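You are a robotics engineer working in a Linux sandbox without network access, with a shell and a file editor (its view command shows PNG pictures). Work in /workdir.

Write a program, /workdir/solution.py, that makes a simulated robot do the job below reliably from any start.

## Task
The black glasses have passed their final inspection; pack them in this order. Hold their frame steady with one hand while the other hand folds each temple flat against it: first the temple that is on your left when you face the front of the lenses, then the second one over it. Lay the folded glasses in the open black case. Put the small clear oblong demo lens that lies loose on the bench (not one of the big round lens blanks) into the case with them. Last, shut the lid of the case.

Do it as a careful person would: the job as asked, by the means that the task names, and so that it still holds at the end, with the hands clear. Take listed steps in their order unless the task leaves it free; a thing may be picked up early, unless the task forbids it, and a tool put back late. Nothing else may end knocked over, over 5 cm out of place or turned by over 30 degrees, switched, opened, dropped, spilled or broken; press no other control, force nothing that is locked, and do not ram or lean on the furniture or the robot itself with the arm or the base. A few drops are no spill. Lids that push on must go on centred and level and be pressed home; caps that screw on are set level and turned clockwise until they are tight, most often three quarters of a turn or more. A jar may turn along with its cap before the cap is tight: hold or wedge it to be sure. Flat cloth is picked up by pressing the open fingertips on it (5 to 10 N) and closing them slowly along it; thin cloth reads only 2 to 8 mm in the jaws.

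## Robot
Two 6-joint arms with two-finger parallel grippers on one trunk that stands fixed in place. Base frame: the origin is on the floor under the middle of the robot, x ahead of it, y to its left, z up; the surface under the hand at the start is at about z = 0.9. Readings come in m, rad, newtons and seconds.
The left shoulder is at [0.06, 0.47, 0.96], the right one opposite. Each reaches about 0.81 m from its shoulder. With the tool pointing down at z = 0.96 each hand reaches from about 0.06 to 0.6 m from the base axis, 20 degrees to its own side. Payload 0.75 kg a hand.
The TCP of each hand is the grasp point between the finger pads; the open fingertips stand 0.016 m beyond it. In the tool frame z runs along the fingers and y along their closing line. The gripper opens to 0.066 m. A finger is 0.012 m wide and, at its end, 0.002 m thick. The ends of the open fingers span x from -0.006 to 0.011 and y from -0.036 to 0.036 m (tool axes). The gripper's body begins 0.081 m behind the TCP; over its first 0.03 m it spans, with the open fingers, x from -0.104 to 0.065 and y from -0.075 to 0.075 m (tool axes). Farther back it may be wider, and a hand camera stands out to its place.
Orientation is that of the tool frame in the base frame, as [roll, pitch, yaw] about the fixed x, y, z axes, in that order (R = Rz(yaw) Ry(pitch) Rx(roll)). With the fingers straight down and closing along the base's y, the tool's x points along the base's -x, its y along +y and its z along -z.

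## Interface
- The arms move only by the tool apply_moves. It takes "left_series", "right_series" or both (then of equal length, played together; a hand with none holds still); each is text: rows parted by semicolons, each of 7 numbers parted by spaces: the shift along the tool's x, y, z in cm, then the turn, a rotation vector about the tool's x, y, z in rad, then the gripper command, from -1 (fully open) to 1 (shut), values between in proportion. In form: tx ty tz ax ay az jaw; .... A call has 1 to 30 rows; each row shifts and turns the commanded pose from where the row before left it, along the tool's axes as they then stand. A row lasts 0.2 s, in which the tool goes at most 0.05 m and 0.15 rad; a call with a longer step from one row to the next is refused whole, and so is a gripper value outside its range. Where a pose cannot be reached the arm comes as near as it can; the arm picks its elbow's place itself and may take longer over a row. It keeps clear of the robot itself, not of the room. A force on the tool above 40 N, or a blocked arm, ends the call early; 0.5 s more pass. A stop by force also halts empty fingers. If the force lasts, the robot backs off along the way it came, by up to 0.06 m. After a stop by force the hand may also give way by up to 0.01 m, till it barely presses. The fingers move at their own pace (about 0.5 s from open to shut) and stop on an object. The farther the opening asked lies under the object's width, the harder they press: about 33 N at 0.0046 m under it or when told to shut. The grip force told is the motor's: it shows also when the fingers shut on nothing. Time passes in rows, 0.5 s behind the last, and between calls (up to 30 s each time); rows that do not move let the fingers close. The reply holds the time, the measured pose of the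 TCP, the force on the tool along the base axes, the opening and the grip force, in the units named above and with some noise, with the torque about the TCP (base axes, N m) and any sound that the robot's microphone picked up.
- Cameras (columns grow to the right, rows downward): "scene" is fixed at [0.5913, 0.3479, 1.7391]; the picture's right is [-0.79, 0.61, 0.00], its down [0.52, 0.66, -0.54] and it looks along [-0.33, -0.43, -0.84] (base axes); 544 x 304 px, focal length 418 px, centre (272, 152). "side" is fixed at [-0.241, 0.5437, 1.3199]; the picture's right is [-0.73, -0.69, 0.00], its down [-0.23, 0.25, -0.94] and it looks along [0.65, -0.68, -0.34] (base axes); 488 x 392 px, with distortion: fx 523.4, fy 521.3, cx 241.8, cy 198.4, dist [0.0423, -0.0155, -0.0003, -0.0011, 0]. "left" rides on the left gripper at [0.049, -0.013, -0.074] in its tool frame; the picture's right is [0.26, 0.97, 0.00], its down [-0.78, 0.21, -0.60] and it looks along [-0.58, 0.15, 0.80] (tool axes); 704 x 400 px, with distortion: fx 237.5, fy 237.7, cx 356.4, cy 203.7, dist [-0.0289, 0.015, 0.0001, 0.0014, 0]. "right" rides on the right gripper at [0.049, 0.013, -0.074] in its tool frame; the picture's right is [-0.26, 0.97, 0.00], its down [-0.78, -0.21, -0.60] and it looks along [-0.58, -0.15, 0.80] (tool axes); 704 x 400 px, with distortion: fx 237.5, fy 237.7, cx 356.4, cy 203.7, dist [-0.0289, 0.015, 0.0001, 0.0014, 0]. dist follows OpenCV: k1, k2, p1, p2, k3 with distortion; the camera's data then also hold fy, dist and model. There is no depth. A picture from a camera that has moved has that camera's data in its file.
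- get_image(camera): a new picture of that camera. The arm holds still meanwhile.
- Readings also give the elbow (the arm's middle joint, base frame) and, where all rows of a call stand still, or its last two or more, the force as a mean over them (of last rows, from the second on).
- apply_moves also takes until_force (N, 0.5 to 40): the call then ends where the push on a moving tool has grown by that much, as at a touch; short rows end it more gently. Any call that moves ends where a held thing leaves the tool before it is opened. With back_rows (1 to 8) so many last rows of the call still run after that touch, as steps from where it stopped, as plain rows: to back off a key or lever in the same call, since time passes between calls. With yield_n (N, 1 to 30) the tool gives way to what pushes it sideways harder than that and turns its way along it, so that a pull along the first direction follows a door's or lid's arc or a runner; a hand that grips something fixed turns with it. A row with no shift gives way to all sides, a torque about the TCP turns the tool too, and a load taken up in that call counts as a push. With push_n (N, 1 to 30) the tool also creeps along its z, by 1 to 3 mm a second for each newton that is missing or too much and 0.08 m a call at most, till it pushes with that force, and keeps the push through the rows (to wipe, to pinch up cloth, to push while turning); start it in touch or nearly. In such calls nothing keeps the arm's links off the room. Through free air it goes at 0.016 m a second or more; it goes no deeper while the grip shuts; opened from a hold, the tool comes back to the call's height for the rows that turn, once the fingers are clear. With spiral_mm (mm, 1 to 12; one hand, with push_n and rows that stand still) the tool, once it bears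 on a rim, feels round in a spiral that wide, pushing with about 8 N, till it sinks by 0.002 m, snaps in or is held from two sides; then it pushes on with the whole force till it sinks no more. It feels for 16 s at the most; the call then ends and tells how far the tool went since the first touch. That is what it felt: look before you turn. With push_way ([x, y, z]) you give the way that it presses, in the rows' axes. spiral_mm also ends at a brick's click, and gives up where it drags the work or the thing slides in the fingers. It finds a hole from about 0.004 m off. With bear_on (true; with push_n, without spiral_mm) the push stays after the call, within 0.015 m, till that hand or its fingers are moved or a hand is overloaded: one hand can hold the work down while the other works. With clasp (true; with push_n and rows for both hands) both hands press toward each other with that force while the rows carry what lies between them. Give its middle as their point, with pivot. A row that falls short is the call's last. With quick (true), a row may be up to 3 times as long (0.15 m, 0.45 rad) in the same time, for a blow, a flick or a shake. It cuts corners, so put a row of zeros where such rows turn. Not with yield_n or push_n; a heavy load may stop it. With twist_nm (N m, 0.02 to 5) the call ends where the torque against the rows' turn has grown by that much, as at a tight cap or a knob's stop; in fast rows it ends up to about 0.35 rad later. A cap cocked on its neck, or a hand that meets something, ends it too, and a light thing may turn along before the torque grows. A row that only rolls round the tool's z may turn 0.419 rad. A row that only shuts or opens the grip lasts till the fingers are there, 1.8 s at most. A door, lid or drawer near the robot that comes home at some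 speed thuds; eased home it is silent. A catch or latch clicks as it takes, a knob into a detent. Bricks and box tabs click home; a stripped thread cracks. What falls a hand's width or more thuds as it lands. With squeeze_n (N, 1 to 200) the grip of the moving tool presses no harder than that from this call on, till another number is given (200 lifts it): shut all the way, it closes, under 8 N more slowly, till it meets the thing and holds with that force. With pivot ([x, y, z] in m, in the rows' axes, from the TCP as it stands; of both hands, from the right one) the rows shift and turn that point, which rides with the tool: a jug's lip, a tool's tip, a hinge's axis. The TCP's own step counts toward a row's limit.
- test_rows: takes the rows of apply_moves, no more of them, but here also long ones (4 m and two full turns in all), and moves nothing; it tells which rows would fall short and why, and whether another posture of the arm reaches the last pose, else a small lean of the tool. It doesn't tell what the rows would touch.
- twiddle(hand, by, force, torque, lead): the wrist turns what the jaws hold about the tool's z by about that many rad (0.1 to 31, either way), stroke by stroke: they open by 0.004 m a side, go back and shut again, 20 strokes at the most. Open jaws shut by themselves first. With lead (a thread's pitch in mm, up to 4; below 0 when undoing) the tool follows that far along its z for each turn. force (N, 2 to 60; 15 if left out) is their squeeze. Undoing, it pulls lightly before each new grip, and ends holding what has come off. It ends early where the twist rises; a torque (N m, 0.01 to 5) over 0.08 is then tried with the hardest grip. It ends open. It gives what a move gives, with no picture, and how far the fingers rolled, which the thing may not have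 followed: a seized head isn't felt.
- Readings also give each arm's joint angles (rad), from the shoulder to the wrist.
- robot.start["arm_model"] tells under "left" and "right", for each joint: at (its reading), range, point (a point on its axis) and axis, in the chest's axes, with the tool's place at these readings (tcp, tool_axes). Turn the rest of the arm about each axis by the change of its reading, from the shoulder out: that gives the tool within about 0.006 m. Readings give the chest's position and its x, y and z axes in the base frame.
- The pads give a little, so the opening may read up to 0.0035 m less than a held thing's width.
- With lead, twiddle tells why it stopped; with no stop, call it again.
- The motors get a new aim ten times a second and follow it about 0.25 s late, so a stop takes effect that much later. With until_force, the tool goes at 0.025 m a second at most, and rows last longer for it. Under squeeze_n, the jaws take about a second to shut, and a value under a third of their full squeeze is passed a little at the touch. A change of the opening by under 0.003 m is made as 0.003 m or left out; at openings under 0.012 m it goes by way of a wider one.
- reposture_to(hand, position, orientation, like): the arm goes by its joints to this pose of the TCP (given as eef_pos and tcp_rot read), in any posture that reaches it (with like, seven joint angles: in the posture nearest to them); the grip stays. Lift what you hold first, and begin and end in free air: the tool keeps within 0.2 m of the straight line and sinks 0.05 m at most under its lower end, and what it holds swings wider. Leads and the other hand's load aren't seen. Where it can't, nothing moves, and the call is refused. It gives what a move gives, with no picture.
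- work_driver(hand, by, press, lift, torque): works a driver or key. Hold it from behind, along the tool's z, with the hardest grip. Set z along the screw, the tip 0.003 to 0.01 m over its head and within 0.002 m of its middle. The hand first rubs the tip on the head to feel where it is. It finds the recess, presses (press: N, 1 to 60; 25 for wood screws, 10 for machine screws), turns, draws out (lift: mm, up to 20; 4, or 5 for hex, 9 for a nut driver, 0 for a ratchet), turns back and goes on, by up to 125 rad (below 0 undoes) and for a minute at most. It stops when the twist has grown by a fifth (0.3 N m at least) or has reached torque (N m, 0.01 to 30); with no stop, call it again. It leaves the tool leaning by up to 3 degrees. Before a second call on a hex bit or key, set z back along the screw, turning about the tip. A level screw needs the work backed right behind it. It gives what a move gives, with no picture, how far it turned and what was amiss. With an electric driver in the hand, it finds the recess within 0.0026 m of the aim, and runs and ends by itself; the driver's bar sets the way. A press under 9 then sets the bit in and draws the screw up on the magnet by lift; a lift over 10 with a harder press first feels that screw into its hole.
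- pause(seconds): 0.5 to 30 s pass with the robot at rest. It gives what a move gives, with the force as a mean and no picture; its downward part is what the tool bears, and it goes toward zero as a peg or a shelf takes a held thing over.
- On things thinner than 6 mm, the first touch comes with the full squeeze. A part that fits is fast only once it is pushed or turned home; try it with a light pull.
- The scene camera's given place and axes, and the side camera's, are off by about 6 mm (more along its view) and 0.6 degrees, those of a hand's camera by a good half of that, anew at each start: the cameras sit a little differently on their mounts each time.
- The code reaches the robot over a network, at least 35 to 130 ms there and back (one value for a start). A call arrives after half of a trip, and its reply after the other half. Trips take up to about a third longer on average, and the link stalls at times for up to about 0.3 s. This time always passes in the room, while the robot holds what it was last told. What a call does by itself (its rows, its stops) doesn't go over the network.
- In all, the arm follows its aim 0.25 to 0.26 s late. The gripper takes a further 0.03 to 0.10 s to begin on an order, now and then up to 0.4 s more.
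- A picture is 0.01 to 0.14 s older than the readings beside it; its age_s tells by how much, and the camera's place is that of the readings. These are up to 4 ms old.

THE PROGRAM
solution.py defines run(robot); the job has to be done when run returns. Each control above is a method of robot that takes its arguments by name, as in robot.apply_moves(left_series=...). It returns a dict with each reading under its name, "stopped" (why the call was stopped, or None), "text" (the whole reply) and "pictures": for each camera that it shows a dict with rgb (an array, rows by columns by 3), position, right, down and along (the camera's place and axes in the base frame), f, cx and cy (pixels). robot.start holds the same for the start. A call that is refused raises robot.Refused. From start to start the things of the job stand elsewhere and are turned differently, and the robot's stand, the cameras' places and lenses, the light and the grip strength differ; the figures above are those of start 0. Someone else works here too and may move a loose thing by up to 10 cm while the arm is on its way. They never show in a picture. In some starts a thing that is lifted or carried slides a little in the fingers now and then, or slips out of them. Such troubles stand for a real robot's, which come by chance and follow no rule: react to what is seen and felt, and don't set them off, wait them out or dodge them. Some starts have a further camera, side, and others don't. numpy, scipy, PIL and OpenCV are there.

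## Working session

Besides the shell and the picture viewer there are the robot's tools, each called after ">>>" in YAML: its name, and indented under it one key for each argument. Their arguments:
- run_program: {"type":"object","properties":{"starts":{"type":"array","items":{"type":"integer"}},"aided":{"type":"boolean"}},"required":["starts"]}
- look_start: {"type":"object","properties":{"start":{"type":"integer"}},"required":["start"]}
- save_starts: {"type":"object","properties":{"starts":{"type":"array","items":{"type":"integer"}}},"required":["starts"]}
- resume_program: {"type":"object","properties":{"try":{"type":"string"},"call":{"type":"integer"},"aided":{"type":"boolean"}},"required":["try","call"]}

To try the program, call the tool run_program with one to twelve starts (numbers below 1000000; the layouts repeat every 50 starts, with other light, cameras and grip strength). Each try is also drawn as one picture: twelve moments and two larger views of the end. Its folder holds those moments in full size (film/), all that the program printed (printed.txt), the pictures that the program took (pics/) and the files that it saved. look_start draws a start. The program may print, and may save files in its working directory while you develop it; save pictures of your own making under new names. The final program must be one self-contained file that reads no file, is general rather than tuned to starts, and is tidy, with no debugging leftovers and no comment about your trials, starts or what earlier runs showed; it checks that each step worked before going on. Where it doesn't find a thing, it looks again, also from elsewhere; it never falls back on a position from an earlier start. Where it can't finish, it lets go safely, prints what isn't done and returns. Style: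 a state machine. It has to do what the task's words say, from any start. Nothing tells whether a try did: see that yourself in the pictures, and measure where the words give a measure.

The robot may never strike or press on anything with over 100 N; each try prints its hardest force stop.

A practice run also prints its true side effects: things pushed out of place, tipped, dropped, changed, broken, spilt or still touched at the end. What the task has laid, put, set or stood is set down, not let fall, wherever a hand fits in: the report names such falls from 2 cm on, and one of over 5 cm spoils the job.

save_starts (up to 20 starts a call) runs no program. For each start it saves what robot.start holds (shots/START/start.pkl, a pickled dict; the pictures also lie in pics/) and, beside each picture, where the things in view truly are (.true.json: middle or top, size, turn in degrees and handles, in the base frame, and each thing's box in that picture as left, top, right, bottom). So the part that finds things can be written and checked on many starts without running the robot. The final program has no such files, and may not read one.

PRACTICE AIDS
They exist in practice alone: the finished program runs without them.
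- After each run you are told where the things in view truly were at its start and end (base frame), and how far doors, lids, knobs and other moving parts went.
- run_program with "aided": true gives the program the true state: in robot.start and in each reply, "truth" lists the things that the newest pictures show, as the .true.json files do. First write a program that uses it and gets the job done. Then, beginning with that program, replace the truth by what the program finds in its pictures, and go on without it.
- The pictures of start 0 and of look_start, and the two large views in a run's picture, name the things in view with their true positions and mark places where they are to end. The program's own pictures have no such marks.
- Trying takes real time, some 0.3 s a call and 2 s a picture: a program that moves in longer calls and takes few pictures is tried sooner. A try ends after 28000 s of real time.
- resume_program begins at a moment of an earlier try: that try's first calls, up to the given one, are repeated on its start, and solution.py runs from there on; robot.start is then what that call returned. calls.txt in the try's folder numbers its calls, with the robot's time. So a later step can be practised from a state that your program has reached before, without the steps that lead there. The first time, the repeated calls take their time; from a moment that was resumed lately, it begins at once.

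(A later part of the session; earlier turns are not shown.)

>>> run_program:
  starts: [4048,4000,4001,4002,4003,4004,4005,4006,4007,4008,4009,4010]

```text
start 4048: the program ran to its end; ended at 395 s after 229 calls; force stops 0; side effects: none; picture: runs/053_start4048/film.png
truly, at the start (base frame, m): glasses middle [0.456, -0.087, 0.918], turned -81.0 degrees; left temple middle [0.516, -0.007, 0.907], turned to 0.0 degrees (shut 0.0, open 89.0); right temple middle [0.537, -0.146, 0.907], turned to 0.0 degrees (shut 0.0, open 89.0); black glasses case top [0.611, 0.233, 0.903], turned 92.0 degrees; demo lens middle [0.501, -0.25, 0.902], turned -40.0 degrees; glasses case middle [0.609, 0.233, 0.915], turned 92.0 degrees; black case lid middle [0.534, 0.23, 0.946], turned to 138.0 degrees (shut 0.0, open 138.0)
truly, at the end (base frame, m): glasses middle [0.625, 0.233, 0.921], turned 87.0 degrees; left temple middle [0.614, 0.232, 0.91], turned to 89.0 degrees (shut 0.0, open 89.0); right temple middle [0.61, 0.236, 0.91], turned to 85.2 degrees (shut 0.0, open 89.0); black glasses case top [0.611, 0.232, 0.903], turned 92.0 degrees; demo lens middle [0.6, 0.23, 0.911], turned -89.0 degrees; glasses case middle [0.609, 0.232, 0.915], turned 92.0 degrees; black case lid middle [0.61, 0.232, 0.944], turned to 0.2 degrees (shut 0.0, open 138.0); lens cloth middle [0.512, -0.625, 0.901], its own corners [[0.5, -0.551, 0.903], [0.448, -0.665, 0.902], [0.523, -0.697, 0.903], [0.572, -0.584, 0.9]], 97% lying open
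truly, parts that move: left temple turns from 0 (shut) to 89 (open) degrees: 0 at the start, 0 to 89 on the way, 89 at the end; right temple turns from 0 (shut) to 89 (open) degrees: 0 at the start, 0 to 85.2 on the way, 85.2 at the end; black case lid turns from 0 (shut) to 138 (open) degrees: 138 at the start, 0.2 to 138 on the way, 0.2 at the end; spray button slides from 0 (shut) to 5 (open) mm: -0 at the start, -0 to -0 on the way, -0 at the end; pliers handle turns from 0 (shut) to 30 (open) degrees: 0 at the start, 0 to 0 on the way, 0 at the end; edger window slides from 0 (shut) to 200 (open) mm: -0 at the start, -0 to -0 on the way, -0 at the end
SET_DOWN: a move was cut short: stopped in row 9 (right hand): the held thing left the tool; the commanded pose is now the measured one
RECOVER: lost track of the demo lens: slipped out of the fingers
The glasses and the lens are packed, and the case is shut.

start 4000: the program ran to its end; ended at 304 s after 174 calls; force stops 0; side effects: none; picture: runs/053_start4000/film.png
truly, at the start (base frame, m): glasses middle [0.298, -0.034, 0.918], turned -123.0 degrees; left temple middle [0.396, -0.014, 0.907], turned to 0.0 degrees (shut 0.0, open 89.0); right temple middle [0.32, -0.131, 0.907], turned to 0.0 degrees (shut 0.0, open 89.0); black glasses case top [0.423, 0.155, 0.903], turned 46.0 degrees; demo lens middle [0.364, -0.273, 0.902], turned -154.0 degrees; glasses case middle [0.422, 0.156, 0.915], turned 46.0 degrees; black case lid middle [0.368, 0.209, 0.946], turned to 138.0 degrees (shut 0.0, open 138.0); spray button middle [0.57, 0.064, 0.982], slid to -0.0 (shut 0.0, open 0.005); lens envelope middle [0.547, -0.12, 0.9], turned -92.0 degrees; lens spray middle [0.57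, 0.064, 0.938], turned -90.0 degrees; lens envelope middle [0.548, -0.028, 0.9], turned -92.0 degrees; lid middle [0.656, 0.0, 1.037], turned -82.0 degrees
truly, at the end (base frame, m): glasses middle [0.442, 0.14, 0.921], turned 45.0 degrees; left temple middle [0.433, 0.146, 0.91], turned to 89.0 degrees (shut 0.0, open 89.0); right temple middle [0.433, 0.152, 0.91], turned to 85.1 degrees (shut 0.0, open 89.0); black glasses case top [0.433, 0.148, 0.903], turned 45.0 degrees; demo lens middle [0.419, 0.16, 0.91], turned 47.0 degrees; glasses case middle [0.432, 0.149, 0.915], turned 45.0 degrees; black case lid middle [0.433, 0.149, 0.944], turned to 0.2 degrees (shut 0.0, open 138.0); lens cloth middle [0.362, -0.625, 0.901], its own corners [[0.35, -0.551, 0.903], [0.298, -0.665, 0.902], [0.373, -0.697, 0.903], [0.422, -0.584, 0.9]], 97% lying open; order card middle [0.541, -0.517, 1.148], turned -89.0 degrees; paper towel middle [0.467, 0.59, 0.902], its own corners [[0.383, 0.703, 0.904], [0.374, 0.485, 0.901], [0.551, 0.477, 0.9], [0.56, 0.696, 0.9]], 100% lying open; used lens block middle [0.434, -0.655, 0.904], turned -90.0 degrees; lens envelope middle [0.547, -0.12, 0.9], turned -92.0 degrees
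truly, parts that move: left temple turns from 0 (shut) to 89 (open) degrees: 0 at the start, 0 to 89 on the way, 89 at the end; right temple turns from 0 (shut) to 89 (open) degrees: 0 at the start, 0 to 85.2 on the way, 85.1 at the end; black case lid turns from 0 (shut) to 138 (open) degrees: 138 at the start, 0.2 to 138 on the way, 0.2 at the end; spray button slides from 0 (shut) to 5 (open) mm: -0 at the start, -0 to -0 on the way, -0 at the end; pliers handle turns from 0 (shut) to 30 (open) degrees: 0 at the start, 0 to 0 on the way, 0 at the end
The glasses and the lens are packed, and the case is shut.

start 4001: the program ran to its end; ended at 319 s after 194 calls; force stops 0; side effects: none; picture: runs/053_start4001/film.png
truly, at the start (base frame, m): glasses middle [0.39, -0.067, 0.918], turned -120.0 degrees; left temple middle [0.487, -0.042, 0.907], turned to 0.0 degrees (shut 0.0, open 89.0); right temple middle [0.417, -0.163, 0.907], turned to 0.0 degrees (shut 0.0, open 89.0); black glasses case top [0.469, 0.257, 0.903], turned 142.0 degrees; demo lens middle [0.471, -0.276, 0.902], turned -161.0 degrees; glasses case middle [0.468, 0.256, 0.915], turned 142.0 degrees; black case lid middle [0.422, 0.196, 0.946], turned to 138.0 degrees (shut 0.0, open 138.0); spray button middle [0.67, 0.114, 0.982], slid to -0.0 (shut 0.0, open 0.005)
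truly, at the end (base frame, m): glasses middle [0.475, 0.266, 0.921], turned 141.0 degrees; left temple middle [0.47, 0.257, 0.91], turned to 88.9 degrees (shut 0.0, open 89.0); right temple middle [0.464, 0.256, 0.91], turned to 85.0 degrees (shut 0.0, open 89.0); black glasses case top [0.472, 0.257, 0.903], turned 143.0 degrees; demo lens middle [0.462, 0.243, 0.911], turned 139.0 degrees; glasses case middle [0.471, 0.256, 0.915], turned 143.0 degrees; black case lid middle [0.471, 0.257, 0.944], turned to 0.2 degrees (shut 0.0, open 138.0); lens cloth middle [0.462, -0.575, 0.901], its own corners [[0.45, -0.501, 0.903], [0.398, -0.615, 0.902], [0.473, -0.647, 0.903], [0.523, -0.534, 0.9]], 97% lying open; order card middle [0.641, -0.467, 1.148], turned -89.0 degrees; used lens block middle [0.534, -0.605, 0.904], turned -90.0 degrees
truly, parts that move: left temple turns from 0 (shut) to 89 (open) degrees: 0 at the start, 0 to 89 on the way, 88.9 at the end; right temple turns from 0 (shut) to 89 (open) degrees: 0 at the start, 0 to 85.2 on the way, 85 at the end; black case lid turns from 0 (shut) to 138 (open) degrees: 138 at the start, 0.2 to 138 on the way, 0.2 at the end; spray button slides from 0 (shut) to 5 (open) mm: -0 at the start, -0 to -0 on the way, -0 at the end; pliers handle turns from 0 (shut) to 30 (open) degrees: 0 at the start, 0 to 0 on the way, 0 at the end
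The glasses and the lens are packed, and the case is shut.

start 4002: the program ran to its end; ended at 381 s after 216 calls; force stops 0; side effects: none; picture: runs/053_start4002/film.png
truly, at the start (base frame, m): glasses middle [0.389, -0.043, 0.918], turned 88.0 degrees; left temple middle [0.315, -0.11, 0.907], turned to 0.0 degrees (shut 0.0, open 89.0); right temple middle [0.32, 0.029, 0.907], turned to 0.0 degrees (shut 0.0, open 89.0); black glasses case top [0.454, 0.134, 0.903], turned 48.0 degrees; demo lens middle [0.346, -0.166, 0.902], turned 147.0 degrees; glasses case middle [0.453, 0.135, 0.915], turned 48.0 degrees; black case lid middle [0.396, 0.185, 0.946], turned to 138.0 degrees (shut 0.0, open 138.0); order card middle [0.541, -0.467, 1.148], turned -89.0 degrees; lens cloth middle [0.362, -0.575, 0.901], its own corners [[0.35, -0.501, 0.903], [0.298, -0.615, 0.902], [0.373, -0.647, 0.903], [0.423, -0.534, 0.9]], 97% lying open; used lens block middle [0.434, -0.605, 0.904], turned -90.0 degrees; spray button middle [0.57, 0.114, 0.982], slid to -0.0 (shut 0.0, open 0.005); lens spray middle [0.57, 0.114, 0.938], turned -90.0 degrees; lens envelope middle [0.548, 0.022, 0.9], turned -92.0 degrees; lid middle [0.656, 0.05, 1.037], turned -82.0 degrees
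truly, at the end (base frame, m): glasses middle [0.445, 0.136, 0.921], turned -134.0 degrees; left temple middle [0.454, 0.13, 0.91], turned to 89.0 degrees (shut 0.0, open 89.0); right temple middle [0.455, 0.124, 0.91], turned to 85.2 degrees (shut 0.0, open 89.0); black glasses case top [0.453, 0.132, 0.903], turned 49.0 degrees; demo lens middle [0.464, 0.123, 0.912], turned -132.0 degrees; glasses case middle [0.452, 0.133, 0.915], turned 49.0 degrees; black case lid middle [0.452, 0.132, 0.944], turned to 0.2 degrees (shut 0.0, open 138.0); lens cloth middle [0.362, -0.575, 0.901], its own corners [[0.35, -0.501, 0.903], [0.298, -0.615, 0.902], [0.373, -0.647, 0.903], [0.423, -0.534, 0.9]], 97% lying open; order card middle [0.541, -0.467, 1.148], turned -89.0 degrees; used lens block middle [0.434, -0.605, 0.904], turned -90.0 degrees; spray button middle [0.57, 0.114, 0.982], slid to -0.0 (shut 0.0, open 0.005); lens spray middle [0.57, 0.114, 0.938], turned -90.0 degrees
truly, parts that move: left temple turns from 0 (shut) to 89 (open) degrees: 0 at the start, 0 to 89 on the way, 89 at the end; right temple turns from 0 (shut) to 89 (open) degrees: 0 at the start, 0 to 85.2 on the way, 85.2 at the end; black case lid turns from 0 (shut) to 138 (open) degrees: 138 at the start, 0.2 to 138 on the way, 0.2 at the end; spray button slides from 0 (shut) to 5 (open) mm: -0 at the start, -0 to -0 on the way, -0 at the end; pliers handle turns from 0 (shut) to 30 (open) degrees: 0 at the start, 0 to 0 on the way, 0 at the end
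SET_DOWN: a move was cut short: stopped in row 6 (right hand): the held thing left the tool; the commanded pose is now the measured one
RECOVER: lost track of the demo lens: slipped out of the fingers
The glasses and the lens are packed, and the case is shut.

start 4003: the program ran to its end; ended at 323 s after 168 calls; force stops 0; side effects: none; picture: runs/053_start4003/film.png
truly, at the start (base frame, m): glasses middle [0.335, -0.118, 0.918], turned -91.0 degrees; left temple middle [0.407, -0.049, 0.907], turned to 0.0 degrees (shut 0.0, open 89.0); right temple middle [0.405, -0.189, 0.907], turned to 0.0 degrees (shut 0.0, open 89.0); black glasses case top [0.357, 0.168, 0.903], turned 47.0 degrees; demo lens middle [0.354, -0.31, 0.902], turned -144.0 degrees; glasses case middle [0.356, 0.169, 0.915], turned 47.0 degrees; black case lid middle [0.3, 0.221, 0.946], turned to 138.0 degrees (shut 0.0, open 138.0); lens envelope middle [0.547, -0.17, 0.9], turned -91.0 degrees; spray button middle [0.57, 0.014, 0.982], slid to -0.0 (shut 0.0, open 0.005); lens envelope middle [0.548, -0.078, 0.9], turned -92.0 degrees; lens spray middle [0.57, 0.014, 0.938], turned -90.0 degrees; lid middle [0.656, -0.05, 1.037], turned -82.0 degrees; rinse bottle middle [0.656, -0.05, 0.97], turned -82.0 degrees; precision screwdriver middle [0.609, -0.028, 0.904], turned -29.0 degrees; backing strip middle [0.634, -0.296, 0.9], turned -94.0 degrees; pliers middle [0.633, -0.272, 0.905], turned -106.0 degrees
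truly, at the end (base frame, m): glasses middle [0.37, 0.161, 0.921], turned 47.0 degrees; left temple middle [0.361, 0.167, 0.91], turned to 88.6 degrees (shut 0.0, open 89.0); right temple middle [0.359, 0.175, 0.91], turned to 83.1 degrees (shut 0.0, open 89.0); black glasses case top [0.362, 0.171, 0.903], turned 48.0 degrees; demo lens middle [0.348, 0.184, 0.91], turned 48.0 degrees; glasses case middle [0.361, 0.172, 0.915], turned 48.0 degrees; black case lid middle [0.361, 0.172, 0.944], turned to 0.2 degrees (shut 0.0, open 138.0); paper towel middle [0.467, 0.541, 0.902], its own corners [[0.383, 0.653, 0.904], [0.374, 0.435, 0.901], [0.55, 0.427, 0.9], [0.56, 0.646, 0.9]], 100% lying open; order card middle [0.541, -0.567, 1.148], turned -89.0 degrees; lens cloth middle [0.362, -0.675, 0.901], its own corners [[0.35, -0.601, 0.903], [0.298, -0.715, 0.902], [0.373, -0.747, 0.903], [0.423, -0.634, 0.9]], 97% lying open; lens envelope middle [0.547, -0.17, 0.9], turned -91.0 degrees; used lens block middle [0.434, -0.705, 0.904], turned -90.0 degrees; edger window middle [0.621, 0.547, 1.207], slid to -0.0 (shut 0.0, open 0.2)
truly, parts that move: left temple turns from 0 (shut) to 89 (open) degrees: 0 at the start, 0 to 89 on the way, 88.6 at the end; right temple turns from 0 (shut) to 89 (open) degrees: 0 at the start, 0 to 84 on the way, 83.1 at the end; black case lid turns from 0 (shut) to 138 (open) degrees: 138 at the start, 0.2 to 138 on the way, 0.2 at the end; spray button slides from 0 (shut) to 5 (open) mm: -0 at the start, -0 to -0 on the way, -0 at the end; pliers handle turns from 0 (shut) to 30 (open) degrees: 0 at the start, 0 to 0 on the way, 0 at the end; edger window slides from 0 (shut) to 200 (open) mm: -0 at the start, -0 to -0 on the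 way, -0 at the end
The glasses and the lens are packed, and the case is shut.

start 4004: the program ran to its end; ended at 358 s after 201 calls; force stops 0; side effects: none; picture: runs/053_start4004/film.png
truly, at the start (base frame, m): glasses middle [0.364, -0.103, 0.918], turned -48.0 degrees; left temple middle [0.37, -0.004, 0.907], turned to 0.0 degrees (shut 0.0, open 89.0); right temple middle [0.464, -0.108, 0.907], turned to 0.0 degrees (shut 0.0, open 89.0); black glasses case top [0.39, 0.138, 0.903], turned -89.0 degrees; demo lens middle [0.427, -0.267, 0.902], turned -18.0 degrees; glasses case middle [0.392, 0.138, 0.915], turned -89.0 degrees; black case lid middle [0.467, 0.139, 0.946], turned to 138.0 degrees (shut 0.0, open 138.0); spray button middle [0.62, 0.064, 0.982], slid to -0.0 (shut 0.0, open 0.005); lens envelope middle [0.597, -0.12, 0.9], turned -92.0 degrees; lens envelope middle [0.598, -0.028, 0.9], turned -92.0 degrees; lens spray middle [0.62, 0.064, 0.938], turned -90.0 degrees
truly, at the end (base frame, m): glasses middle [0.399, 0.14, 0.921], turned 89.0 degrees; left temple middle [0.388, 0.138, 0.91], turned to 89.0 degrees (shut 0.0, open 89.0); right temple middle [0.384, 0.142, 0.91], turned to 85.2 degrees (shut 0.0, open 89.0); black glasses case top [0.386, 0.137, 0.903], turned -90.0 degrees; demo lens middle [0.372, 0.137, 0.911], turned -89.0 degrees; glasses case middle [0.387, 0.137, 0.915], turned -90.0 degrees; black case lid middle [0.387, 0.137, 0.944], turned to 0.2 degrees (shut 0.0, open 138.0); lens cloth middle [0.412, -0.625, 0.901], its own corners [[0.4, -0.551, 0.903], [0.348, -0.665, 0.902], [0.423, -0.697, 0.903], [0.472, -0.584, 0.9]], 97% lying open; order card middle [0.591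, -0.517, 1.148], turned -89.0 degrees; paper towel middle [0.517, 0.59, 0.902], its own corners [[0.433, 0.703, 0.904], [0.424, 0.485, 0.901], [0.601, 0.477, 0.9], [0.61, 0.696, 0.9]], 100% lying open; used lens block middle [0.484, -0.655, 0.904], turned -90.0 degrees
truly, parts that move: left temple turns from 0 (shut) to 89 (open) degrees: 0 at the start, 0 to 89 on the way, 89 at the end; right temple turns from 0 (shut) to 89 (open) degrees: 0 at the start, 0 to 85.2 on the way, 85.2 at the end; black case lid turns from 0 (shut) to 138 (open) degrees: 138 at the start, 0.2 to 138 on the way, 0.2 at the end; spray button slides from 0 (shut) to 5 (open) mm: -0 at the start, -0 to -0 on the way, -0 at the end; pliers handle turns from 0 (shut) to 30 (open) degrees: 0 at the start, 0 to 0 on the way, 0 at the end
SET_DOWN: a move was cut short: stopped in row 8 (right hand): the held thing left the tool; the commanded pose is now the measured one
RECOVER: lost track of the demo lens: slipped out of the fingers
The glasses and the lens are packed, and the case is shut.

start 4005: the program ran to its end; ended at 354 s after 183 calls; force stops 0; side effects: none; picture: runs/053_start4005/film.png
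truly, at the start (base frame, m): glasses middle [0.31, -0.116, 0.918], turned -70.0 degrees; left temple middle [0.353, -0.026, 0.907], turned to 0.0 degrees (shut 0.0, open 89.0); right temple middle [0.401, -0.158, 0.907], turned to 0.0 degrees (shut 0.0, open 89.0); black glasses case top [0.408, 0.18, 0.903], turned -152.0 degrees; demo lens middle [0.355, -0.231, 0.902], turned 30.0 degrees; glasses case middle [0.409, 0.179, 0.915], turned -152.0 degrees; black case lid middle [0.445, 0.112, 0.946], turned to 138.0 degrees (shut 0.0, open 138.0); spray button middle [0.57, 0.014, 0.982], slid to -0.0 (shut 0.0, open 0.005); lens envelope middle [0.548, -0.078, 0.9], turned -92.0 degrees; lens envelope middle [0.547, -0.17, 0.9], turned -92.0 degrees; lens spray middle [0.57, 0.014, 0.938], turned -90.0 degrees; lid middle [0.656, -0.05, 1.037], turned -82.0 degrees; precision screwdriver middle [0.609, -0.028, 0.904], turned -29.0 degrees; rinse bottle middle [0.656, -0.05, 0.97], turned -82.0 degrees
truly, at the end (base frame, m): glasses middle [0.409, 0.176, 0.921], turned 31.0 degrees; left temple middle [0.402, 0.184, 0.91], turned to 88.9 degrees (shut 0.0, open 89.0); right temple middle [0.403, 0.19, 0.91], turned to 85.0 degrees (shut 0.0, open 89.0); black glasses case top [0.402, 0.188, 0.903], turned -151.0 degrees; demo lens middle [0.396, 0.2, 0.911], turned -147.0 degrees; glasses case middle [0.403, 0.186, 0.915], turned -151.0 degrees; black case lid middle [0.403, 0.187, 0.944], turned to -0.0 degrees (shut 0.0, open 138.0); paper towel middle [0.467, 0.54, 0.902], its own corners [[0.383, 0.653, 0.904], [0.374, 0.435, 0.901], [0.551, 0.427, 0.9], [0.56, 0.646, 0.9]], 100% lying open; order card middle [0.541, -0.567, 1.148], turned -89.0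 degrees; lens cloth middle [0.362, -0.675, 0.901], its own corners [[0.35, -0.601, 0.903], [0.298, -0.715, 0.902], [0.373, -0.747, 0.903], [0.422, -0.634, 0.9]], 97% lying open; lens envelope middle [0.547, -0.17, 0.9], turned -92.0 degrees; edger window middle [0.621, 0.547, 1.207], slid to -0.0 (shut 0.0, open 0.2); backing strip middle [0.634, -0.296, 0.9], turned -94.0 degrees; pliers handle middle [0.639, -0.295, 0.905], turned to 0.0 degrees (shut 0.0, open 30.0)
truly, parts that move: left temple turns from 0 (shut) to 89 (open) degrees: 0 at the start, 0 to 89 on the way, 88.9 at the end; right temple turns from 0 (shut) to 89 (open) degrees: 0 at the start, 0 to 85.2 on the way, 85 at the end; black case lid turns from 0 (shut) to 138 (open) degrees: 138 at the start, -0 to 138 on the way, -0 at the end; spray button slides from 0 (shut) to 5 (open) mm: -0 at the start, -0 to -0 on the way, -0 at the end; pliers handle turns from 0 (shut) to 30 (open) degrees: 0 at the start, 0 to 0 on the way, 0 at the end; edger window slides from 0 (shut) to 200 (open) mm: -0 at the start, -0 to -0 on the way, -0 at the end
FOLD_FIRST: the glasses have slid in the fingers
The glasses and the lens are packed, and the case is shut.

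start 4006: the program ran to its end; ended at 314 s after 175 calls; force stops 0; side effects: none; picture: runs/053_start4006/film.png
truly, at the start (base frame, m): glasses middle [0.352, -0.039, 0.918], turned -82.0 degrees; left temple middle [0.412, 0.041, 0.907], turned to 0.0 degrees (shut 0.0, open 89.0); right temple middle [0.433, -0.098, 0.907], turned to 0.0 degrees (shut 0.0, open 89.0); black glasses case top [0.36, 0.207, 0.903], turned 129.0 degrees; demo lens middle [0.427, -0.152, 0.902], turned -3.0 degrees; glasses case middle [0.359, 0.206, 0.915], turned 129.0 degrees; black case lid middle [0.3, 0.159, 0.946], turned to 138.0 degrees (shut 0.0, open 138.0); spray button middle [0.62, 0.164, 0.982], slid to -0.0 (shut 0.0, open 0.005); lens envelope middle [0.597, -0.02, 0.9], turned -92.0 degrees; lens spray middle [0.62, 0.164, 0.938], turned -90.0 degrees; lens envelope middle [0.598, 0.072, 0.9], turned -92.0 degrees
truly, at the end (base frame, m): glasses middle [0.371, 0.219, 0.921], turned 126.0 degrees; left temple middle [0.363, 0.211, 0.91], turned to 89.0 degrees (shut 0.0, open 89.0); right temple middle [0.357, 0.212, 0.91], turned to 85.2 degrees (shut 0.0, open 89.0); black glasses case top [0.365, 0.21, 0.903], turned 128.0 degrees; demo lens middle [0.35, 0.2, 0.91], turned -51.0 degrees; glasses case middle [0.364, 0.209, 0.915], turned 128.0 degrees; black case lid middle [0.364, 0.209, 0.944], turned to 0.2 degrees (shut 0.0, open 138.0); lens cloth middle [0.412, -0.525, 0.901], its own corners [[0.4, -0.451, 0.903], [0.348, -0.565, 0.902], [0.423, -0.597, 0.903], [0.472, -0.484, 0.9]], 97% lying open; order card middle [0.591, -0.417, 1.148], turned -89.0 degrees; used lens block middle [0.484, -0.555, 0.904],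 turned -90.0 degrees; spray button middle [0.62, 0.164, 0.982], slid to -0.0 (shut 0.0, open 0.005)
truly, parts that move: left temple turns from 0 (shut) to 89 (open) degrees: 0 at the start, 0 to 89 on the way, 89 at the end; right temple turns from 0 (shut) to 89 (open) degrees: 0 at the start, 0 to 85.2 on the way, 85.2 at the end; black case lid turns from 0 (shut) to 138 (open) degrees: 138 at the start, 0.2 to 138 on the way, 0.2 at the end; spray button slides from 0 (shut) to 5 (open) mm: -0 at the start, -0 to -0 on the way, -0 at the end; pliers handle turns from 0 (shut) to 30 (open) degrees: 0 at the start, 0 to 0 on the way, 0 at the end
The glasses and the lens are packed, and the case is shut.

start 4007: the program ran to its end; ended at 318 s after 179 calls; force stops 0; side effects: none; picture: runs/053_start4007/film.png
truly, at the start (base frame, m): glasses middle [0.32, -0.087, 0.918], turned -46.0 degrees; left temple middle [0.322, 0.013, 0.907], turned to 0.0 degrees (shut 0.0, open 89.0); right temple middle [0.42, -0.088, 0.907], turned to 0.0 degrees (shut 0.0, open 89.0); black glasses case top [0.442, 0.153, 0.903], turned -171.0 degrees; demo lens middle [0.366, -0.296, 0.902], turned -163.0 degrees; glasses case middle [0.442, 0.151, 0.915], turned -171.0 degrees; black case lid middle [0.454, 0.077, 0.946], turned to 138.0 degrees (shut 0.0, open 138.0); spray button middle [0.57, 0.014, 0.982], slid to -0.0 (shut 0.0, open 0.005); lens envelope middle [0.547, -0.17, 0.9], turned -91.0 degrees; lens envelope middle [0.548, -0.078, 0.9], turned -92.0 degrees; lens spray middle [0.57, 0.014, 0.938], turned -90.0 degrees; lid middle [0.656, -0.05, 1.037], turned -82.0 degrees
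truly, at the end (base frame, m): glasses middle [0.442, 0.148, 0.921], turned 10.0 degrees; left temple middle [0.438, 0.158, 0.91], turned to 89.0 degrees (shut 0.0, open 89.0); right temple middle [0.442, 0.163, 0.91], turned to 85.1 degrees (shut 0.0, open 89.0); black glasses case top [0.438, 0.16, 0.903], turned -171.0 degrees; demo lens middle [0.436, 0.173, 0.911], turned -174.0 degrees; glasses case middle [0.439, 0.159, 0.915], turned -171.0 degrees; black case lid middle [0.439, 0.159, 0.944], turned to 0.2 degrees (shut 0.0, open 138.0); order card middle [0.541, -0.567, 1.148], turned -89.0 degrees; lens cloth middle [0.362, -0.675, 0.901], its own corners [[0.35, -0.601, 0.903], [0.298, -0.715, 0.902], [0.373, -0.747, 0.903], [0.423, -0.634, 0.9]], 97% lying open; lens envelope middle [0.547, -0.17, 0.9], turned -91.0 degrees; used lens block middle [0.434, -0.705, 0.904], turned -90.0 degrees; backing strip middle [0.634, -0.296, 0.9], turned -94.0 degrees
truly, parts that move: left temple turns from 0 (shut) to 89 (open) degrees: 0 at the start, 0 to 89 on the way, 89 at the end; right temple turns from 0 (shut) to 89 (open) degrees: 0 at the start, 0 to 85.2 on the way, 85.1 at the end; black case lid turns from 0 (shut) to 138 (open) degrees: 138 at the start, 0.2 to 138 on the way, 0.2 at the end; spray button slides from 0 (shut) to 5 (open) mm: -0 at the start, -0 to -0 on the way, -0 at the end; pliers handle turns from 0 (shut) to 30 (open) degrees: 0 at the start, 0 to 0 on the way, 0 at the end; edger window slides from 0 (shut) to 200 (open) mm: -0 at the start, -0 to -0 on the way, -0 at the end
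The glasses and the lens are packed, and the case is shut.

start 4008: the program ran to its end; ended at 343 s after 191 calls; force stops 0; side effects: none; picture: runs/053_start4008/film.png
truly, at the start (base frame, m): glasses middle [0.331, -0.002, 0.918], turned -102.0 degrees; left temple middle [0.415, 0.051, 0.907], turned to 0.0 degrees (shut 0.0, open 89.0); right temple middle [0.386, -0.085, 0.907], turned to 0.0 degrees (shut 0.0, open 89.0); black glasses case top [0.389, 0.248, 0.903], turned 169.0 degrees; demo lens middle [0.383, -0.188, 0.902], turned -50.0 degrees; glasses case middle [0.389, 0.246, 0.915], turned 169.0 degrees; black case lid middle [0.374, 0.172, 0.946], turned to 138.0 degrees (shut 0.0, open 138.0); order card middle [0.541, -0.467, 1.148], turned -89.0 degrees; lens cloth middle [0.362, -0.575, 0.901], its own corners [[0.35, -0.501, 0.903], [0.298, -0.615, 0.902], [0.373, -0.647, 0.903], [0.423, -0.534, 0.9]], 97% lying open; used lens block middle [0.434, -0.605, 0.904], turned -90.0 degrees; spray button middle [0.57, 0.114, 0.982], slid to -0.0 (shut 0.0, open 0.005); lens spray middle [0.57, 0.114, 0.938], turned -90.0 degrees; lens envelope middle [0.548, 0.022, 0.9], turned -92.0 degrees; lid middle [0.656, 0.05, 1.037], turned -82.0 degrees; precision screwdriver middle [0.609, 0.072, 0.904], turned -29.0 degrees; lens envelope middle [0.547, -0.07, 0.9], turned -91.0 degrees
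truly, at the end (base frame, m): glasses middle [0.39, 0.264, 0.921], turned 167.0 degrees; left temple middle [0.389, 0.253, 0.91], turned to 89.0 degrees (shut 0.0, open 89.0); right temple middle [0.384, 0.25, 0.91], turned to 85.2 degrees (shut 0.0, open 89.0); black glasses case top [0.387, 0.254, 0.903], turned 169.0 degrees; demo lens middle [0.384, 0.237, 0.91], turned 169.0 degrees; glasses case middle [0.387, 0.253, 0.915], turned 169.0 degrees; black case lid middle [0.387, 0.253, 0.944], turned to 0.2 degrees (shut 0.0, open 138.0); lens cloth middle [0.362, -0.575, 0.901], its own corners [[0.35, -0.501, 0.903], [0.298, -0.615, 0.902], [0.373, -0.647, 0.903], [0.423, -0.534, 0.9]], 97% lying open; order card middle [0.541, -0.467, 1.148], turned -89.0 degrees; spray button middle [0.57, 0.114, 0.982], slid to -0.0 (shut 0.0, open 0.005); lens spray middle [0.57, 0.114, 0.938], turned -90.0 degrees
truly, parts that move: left temple turns from 0 (shut) to 89 (open) degrees: 0 at the start, 0 to 89 on the way, 89 at the end; right temple turns from 0 (shut) to 89 (open) degrees: 0 at the start, 0 to 85.2 on the way, 85.2 at the end; black case lid turns from 0 (shut) to 138 (open) degrees: 138 at the start, 0.2 to 138 on the way, 0.2 at the end; spray button slides from 0 (shut) to 5 (open) mm: -0 at the start, -0 to -0 on the way, -0 at the end; pliers handle turns from 0 (shut) to 30 (open) degrees: 0 at the start, 0 to 0 on the way, 0 at the end
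The glasses and the lens are packed, and the case is shut.

start 4009: the program ran to its end; ended at 313 s after 169 calls; force stops 0; side effects: none; picture: runs/053_start4009/film.png
truly, at the start (base frame, m): glasses middle [0.321, -0.02, 0.918], turned -77.0 degrees; left temple middle [0.375, 0.064, 0.907], turned to 0.0 degrees (shut 0.0, open 89.0); right temple middle [0.406, -0.073, 0.907], turned to 0.0 degrees (shut 0.0, open 89.0); black glasses case top [0.431, 0.261, 0.903], turned 68.0 degrees; demo lens middle [0.428, -0.222, 0.902], turned -41.0 degrees; glasses case middle [0.43, 0.262, 0.915], turned 68.0 degrees; black case lid middle [0.359, 0.29, 0.946], turned to 138.0 degrees (shut 0.0, open 138.0); lens cloth middle [0.412, -0.525, 0.901], its own corners [[0.4, -0.451, 0.903], [0.348, -0.565, 0.902], [0.423, -0.597, 0.903], [0.473, -0.484, 0.9]], 97% lying open; order card middle [0.591, -0.417, 1.148], turned -89.0 degrees; used lens block middle [0.484, -0.555, 0.904], turned -90.0 degrees; spray button middle [0.62, 0.164, 0.982], slid to -0.0 (shut 0.0, open 0.005); lens spray middle [0.62, 0.164, 0.938], turned -90.0 degrees
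truly, at the end (base frame, m): glasses middle [0.452, 0.255, 0.921], turned 67.0 degrees; left temple middle [0.441, 0.257, 0.91], turned to 89.0 degrees (shut 0.0, open 89.0); right temple middle [0.439, 0.263, 0.91], turned to 85.2 degrees (shut 0.0, open 89.0); black glasses case top [0.442, 0.255, 0.903], turned 68.0 degrees; demo lens middle [0.424, 0.26, 0.911], turned -111.0 degrees; glasses case middle [0.441, 0.256, 0.915], turned 68.0 degrees; black case lid middle [0.441, 0.256, 0.944], turned to 0.2 degrees (shut 0.0, open 138.0); lens cloth middle [0.412, -0.525, 0.901], its own corners [[0.4, -0.451, 0.903], [0.348, -0.565, 0.902], [0.423, -0.597, 0.903], [0.473, -0.484, 0.9]], 97% lying open; order card middle [0.591, -0.417, 1.148], turned -89.0 degrees; used lens block middle [0.484, -0.555, 0.904], turned -90.0 degrees; spray button middle [0.62, 0.164, 0.982], slid to -0.0 (shut 0.0, open 0.005)
truly, parts that move: left temple turns from 0 (shut) to 89 (open) degrees: 0 at the start, 0 to 89 on the way, 89 at the end; right temple turns from 0 (shut) to 89 (open) degrees: 0 at the start, 0 to 85.2 on the way, 85.2 at the end; black case lid turns from 0 (shut) to 138 (open) degrees: 138 at the start, 0.2 to 138 on the way, 0.2 at the end; spray button slides from 0 (shut) to 5 (open) mm: -0 at the start, -0 to -0 on the way, -0 at the end; pliers handle turns from 0 (shut) to 30 (open) degrees: 0 at the start, 0 to 0 on the way, 0 at the end; edger window slides from 0 (shut) to 200 (open) mm: -0 at the start, -0 to -0 on the way, -0 at the end
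The glasses and the lens are packed, and the case is shut.

start 4010: the program ran to its end; ended at 516 s after 278 calls; force stops 1, the hardest at 40 N; side effects: none; picture: runs/053_start4010/film.png
truly, at the start (base frame, m): glasses middle [0.449, -0.147, 0.918], turned 101.0 degrees; left temple middle [0.393, -0.229, 0.907], turned to 0.0 degrees (shut 0.0, open 89.0); right temple middle [0.366, -0.092, 0.907], turned to 0.0 degrees (shut 0.0, open 89.0); black glasses case top [0.407, 0.067, 0.903], turned 127.0 degrees; demo lens middle [0.345, -0.274, 0.902], turned -105.0 degrees; glasses case middle [0.406, 0.066, 0.915], turned 127.0 degrees; black case lid middle [0.345, 0.021, 0.946], turned to 138.0 degrees (shut 0.0, open 138.0); paper towel middle [0.467, 0.54, 0.902], its own corners [[0.383, 0.653, 0.904], [0.374, 0.435, 0.901], [0.551, 0.427, 0.9], [0.56, 0.646, 0.9]], 100% lying open; edger window middle [0.621, 0.547, 1.207], slid to -0.0 (shut 0.0, open 0.2); lens envelope middle [0.547, -0.17, 0.9], turned -92.0 degrees; lens envelope middle [0.548, -0.078, 0.9], turned -92.0 degrees; spray button middle [0.57, 0.014, 0.982], slid to -0.0 (shut 0.0, open 0.005); lid middle [0.656, -0.05, 1.037], turned -82.0 degrees; lens spray middle [0.57, 0.014, 0.938], turned -90.0 degrees; order card middle [0.541, -0.567, 1.148], turned -89.0 degrees; backing strip middle [0.634, -0.296, 0.9], turned -94.0 degrees
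truly, at the end (base frame, m): glasses middle [0.419, 0.072, 0.921], turned 126.0 degrees; left temple middle [0.412, 0.064, 0.91], turned to 88.9 degrees (shut 0.0, open 89.0); right temple middle [0.404, 0.064, 0.91], turned to 83.5 degrees (shut 0.0, open 89.0); black glasses case top [0.409, 0.066, 0.903], turned 126.0 degrees; demo lens middle [0.396, 0.054, 0.911], turned -53.0 degrees; glasses case middle [0.408, 0.065, 0.915], turned 126.0 degrees; black case lid middle [0.409, 0.066, 0.944], turned to 0.2 degrees (shut 0.0, open 138.0); paper towel middle [0.467, 0.54, 0.902], its own corners [[0.383, 0.653, 0.904], [0.374, 0.435, 0.901], [0.551, 0.427, 0.9], [0.56, 0.646, 0.9]], 100% lying open; lens cloth middle [0.362, -0.675, 0.901], its own corners [[0.35, -0.601, 0.903], [0.298, -0.715, 0.902], [0.373, -0.747, 0.903], [0.422, -0.634, 0.9]], 97% lying open; lens envelope middle [0.547, -0.17, 0.9], turned -92.0 degrees; used lens block middle [0.434, -0.705, 0.904], turned -90.0 degrees; edger window middle [0.621, 0.547, 1.207], slid to -0.0 (shut 0.0, open 0.2)
truly, parts that move: left temple turns from 0 (shut) to 89 (open) degrees: 0 at the start, 0 to 89 on the way, 88.9 at the end; right temple turns from 0 (shut) to 89 (open) degrees: 0 at the start, 0 to 83.6 on the way, 83.5 at the end; black case lid turns from 0 (shut) to 138 (open) degrees: 138 at the start, 0.2 to 138 on the way, 0.2 at the end; edger window slides from 0 (shut) to 200 (open) mm: -0 at the start, -0 to -0 on the way, -0 at the end; spray button slides from 0 (shut) to 5 (open) mm: -0 at the start, -0 to -0 on the way, -0 at the end; pliers handle turns from 0 (shut) to 30 (open) degrees: 0 at the start, 0 to 0 on the way, 0 at the end
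FOLD_FIRST: the temple does not lie flat
FOLD_FIRST: a move was cut short: stopped in row 8 (left hand): the force on the tool passed its limit at 40 N (the readings are from after the stop); the commanded pose is now the measured one
FOLD_FIRST: the glasses have turned in the fingers
FOLD_SECOND: the temple does not lie flat
TAKE_LENS: lost track of the demo lens: seen elsewhere
The glasses and the lens are packed, and the case is shut.
```

```bash
cd /workdir/dev; awk '$1>=24 && $1<=175' ../runs/053_start4010/trace.txt | grep -v "track \|strain" | cut -c1-190 | head -90; grep -n "Body" parts/p2_arm.py | head -3
```

```text
  24   21   found Case [408.1  65.4 912.1] rot [ -0.3  -0.1 126.7] ang [137.9] sup 0.66/1230
  24   21   found Glasses [ 450.1 -147.1  915.4] rot [  0.4  -0.3 101.2] ang [0.5 0. ] sup 0.91/1549
  24   21   found Lens [ 346.4 -273.3  900.8] rot [  -0.     0.  -104.1] ang [] sup 0.55/362
  24   21   edge 0.25000000000000006
  24   21 TAKE_GLASSES cpu 30 | 
  24   21   errand right lean 0 Glasses [310.  -80.  918.5] rot [  0.   0. 100.] ang [89. 85.] sup 0.00/0
  35   71   grasp right 0.0071
  37   72   load Glasses [37.8 -4.2 18.3] rot [180.   0.  -5.] ang [-0.   0.5] sup -0.16/23 w 0.0071 
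  37   72 FOLD_FIRST cpu 43 | 
  41   89   load Glasses [37.8 -4.2 18.3] rot [180.   0.  -5.] ang [-0.   0.5] sup -0.02/23 w 0.0065 
  44   99   sight off [ 0.  2. -5.] [-1.  2.  1.] [0.  0.5]
  49  108   temple Glasses [37.8 -4.2 18.3] rot [180.   0.  -5.] ang [81.   0.5] sup 0.00/0 | 
  51  110   temple Glasses [37.8 -4.2 18.3] rot [180.   0.  -5.] ang [0.  0.5] sup 0.00/0 | 
  53  112   temple Glasses [37.8 -4.2 18.3] rot [180.   0.  -5.] ang [0.  0.5] sup 0.00/0 | 
  55  115   temple Glasses [37.8 -4.2 18.3] rot [180.   0.  -5.] ang [0.  0.5] sup 0.00/0 | 
  55  115 PRINT FOLD_FIRST: the temple does not lie flat
  55  115 RECOVER cpu 50 | 
  56  115   load Glasses [37.8 -4.2 18.3] rot [180.   0.  -5.] ang [0.  0.5] sup 0.12/23 w 0.0065 
  56  115 FOLD_FIRST cpu 50 | 
  57  118 STOPPED stopped in row 8 (left hand): the force on the tool passed its limit at 40 N (the readings are from after the stop); the commanded pose is now the measured one
  57  118 PRINT FOLD_FIRST: a move was cut short: stopped in row 8 (left hand): the force on the tool passed its limit at 40 N (the readings are from after the stop); the commanded pose is n
  57  118 RECOVER cpu 50 | 
  58  118   load Glasses [37.8 -4.2 18.3] rot [180.   0.  -5.] ang [0.  0.5] sup -0.03/23 w 0.0069 
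  58  118 FOLD_FIRST cpu 51 | 
  62  129   load Glasses [37.8 -4.2 18.3] rot [180.   0.  -5.] ang [0.  0.5] sup 0.09/23 w 0.0063 
  66  140 PRINT FOLD_FIRST: the glasses have turned in the fingers
  66  140 RECOVER cpu 52 | 
  67  140   load Glasses [39.9 -5.3 21.7] rot [-179.3   -5.9   -4.7] ang [0.  0.5] sup 0.56/23 w 0.0063 
  67  140 FOLD_FIRST cpu 52 | 
  71  154   load Glasses [39.9 -5.3 21.7] rot [-179.3   -5.9   -4.7] ang [0.  0.5] sup 0.50/23 w 0.0063 
  74  164   sight off [-1.  0. -4.] [-2. -1. -0.] [89.   0.5]
  74  164 FOLD_SECOND cpu 54 | 
  75  164   load Glasses [39.9 -5.3 21.7] rot [-179.3   -5.9   -4.7] ang [89.   0.5] sup 0.37/39 w 0.0063 
  79  182   sight off [-2.  1. -4.] [-1. -1.  0.] [89.   0.5]
  82  189   temple Glasses [39.9 -5.3 21.7] rot [-179.3   -5.9   -4.7] ang [89. 77.] sup 0.00/0 | 
  84  191   temple Glasses [39.9 -5.3 21.7] rot [-179.3   -5.9   -4.7] ang [89. 85.] sup 0.00/0 | 
  86  193   temple Glasses [39.9 -5.3 21.7] rot [-179.3   -5.9   -4.7] ang [89.  0.] sup 0.00/0 | 
  86  193 PRINT FOLD_SECOND: the temple does not lie flat
  86  193 RECOVER cpu 58 | 
  87  193   load Glasses [39.9 -5.3 21.7] rot [-179.3   -5.9   -4.7] ang [89.  0.] sup 0.33/39 w 0.0063 
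  87  193 FOLD_SECOND cpu 58 | 
  90  201   load Glasses [39.9 -5.3 21.7] rot [-179.3   -5.9   -4.7] ang [89.  0.] sup 0.27/39 w 0.0063 
  92  206   sight off [-2.  1. -5.] [-0. -1.  1.] [89.  82.5]
  92  206 SET_DOWN cpu 60 | 
  97  228   load Glasses [39.9 -5.3 21.7] rot [-179.3   -5.9   -4.7] ang [89.  82.5] sup 0.21/56 w 0.0063 
 104  234   load Glasses [39.9 -5.3 21.7] rot [-179.3   -5.9   -4.7] ang [89.  82.5] sup 0.14/56 w 0.0063 
 109  241 TAKE_GLASSES cpu 61 | 
 109  241   errand left lean 24 
 120  257   grasp left 0.0069
 122  259   load Glasses [39.6 -4.2  3.1] rot [177.8  23.9  -5.5] ang [88.7 83.6] sup -0.09/75 w 0.0069 
 122  259 STOW_GLASSES cpu 62 | 
 126  265   load Glasses [39.6 -4.2  3.1] rot [177.8  23.9  -5.5] ang [88.7 83.6] sup -0.04/75 w 0.0069 
 128  268   load Glasses [39.6 -4.2  3.1] rot [177.8  23.9  -5.5] ang [88.7 83.6] sup -0.05/75 w 0.0069 
 134  274   load Glasses [39.6 -4.2  3.1] rot [177.8  23.9  -5.5] ang [88.7 83.6] sup -0.01/75 w 0.0069 
 138  280 CHECK_CASE cpu 63 | 
 144  288   packed Glasses [ -1.8 -12.3   5.6] rot [-0.6 -0.  -0.5] ang [88.4 83.8] 0.75
 144  288 TAKE_LENS cpu 64 | 
 144  288   errand right lean 10 Lens [310.  -60.  902.5] rot [  0.   0. -80.] ang [] sup 0.00/0
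 153  305   bear depth 3.5 F 22.0 tips [ 349.6 -274.7  898.3] | 
 158  315   grasp right 0.0512
 160  316   load Lens [ 1.9 -0.1 15.6] rot [169.2  -0.7  89.9] ang [] sup 0.86/62 w 0.0512 
 160  316 SET_DOWN cpu 66 | 
 162  319   load Lens [ 1.9 -0.1 15.6] rot [169.2  -0.7  89.9] ang [] sup 0.83/62 w 0.0512 
 166  322   load Lens [ 1.9 -0.1 15.6] rot [169.2  -0.7  89.9] ang [] sup 0.89/62 w 0.0512 
 172  329 TAKE_LENS cpu 66 | 
 172  329   errand left lean 30 
171:class Body:
```

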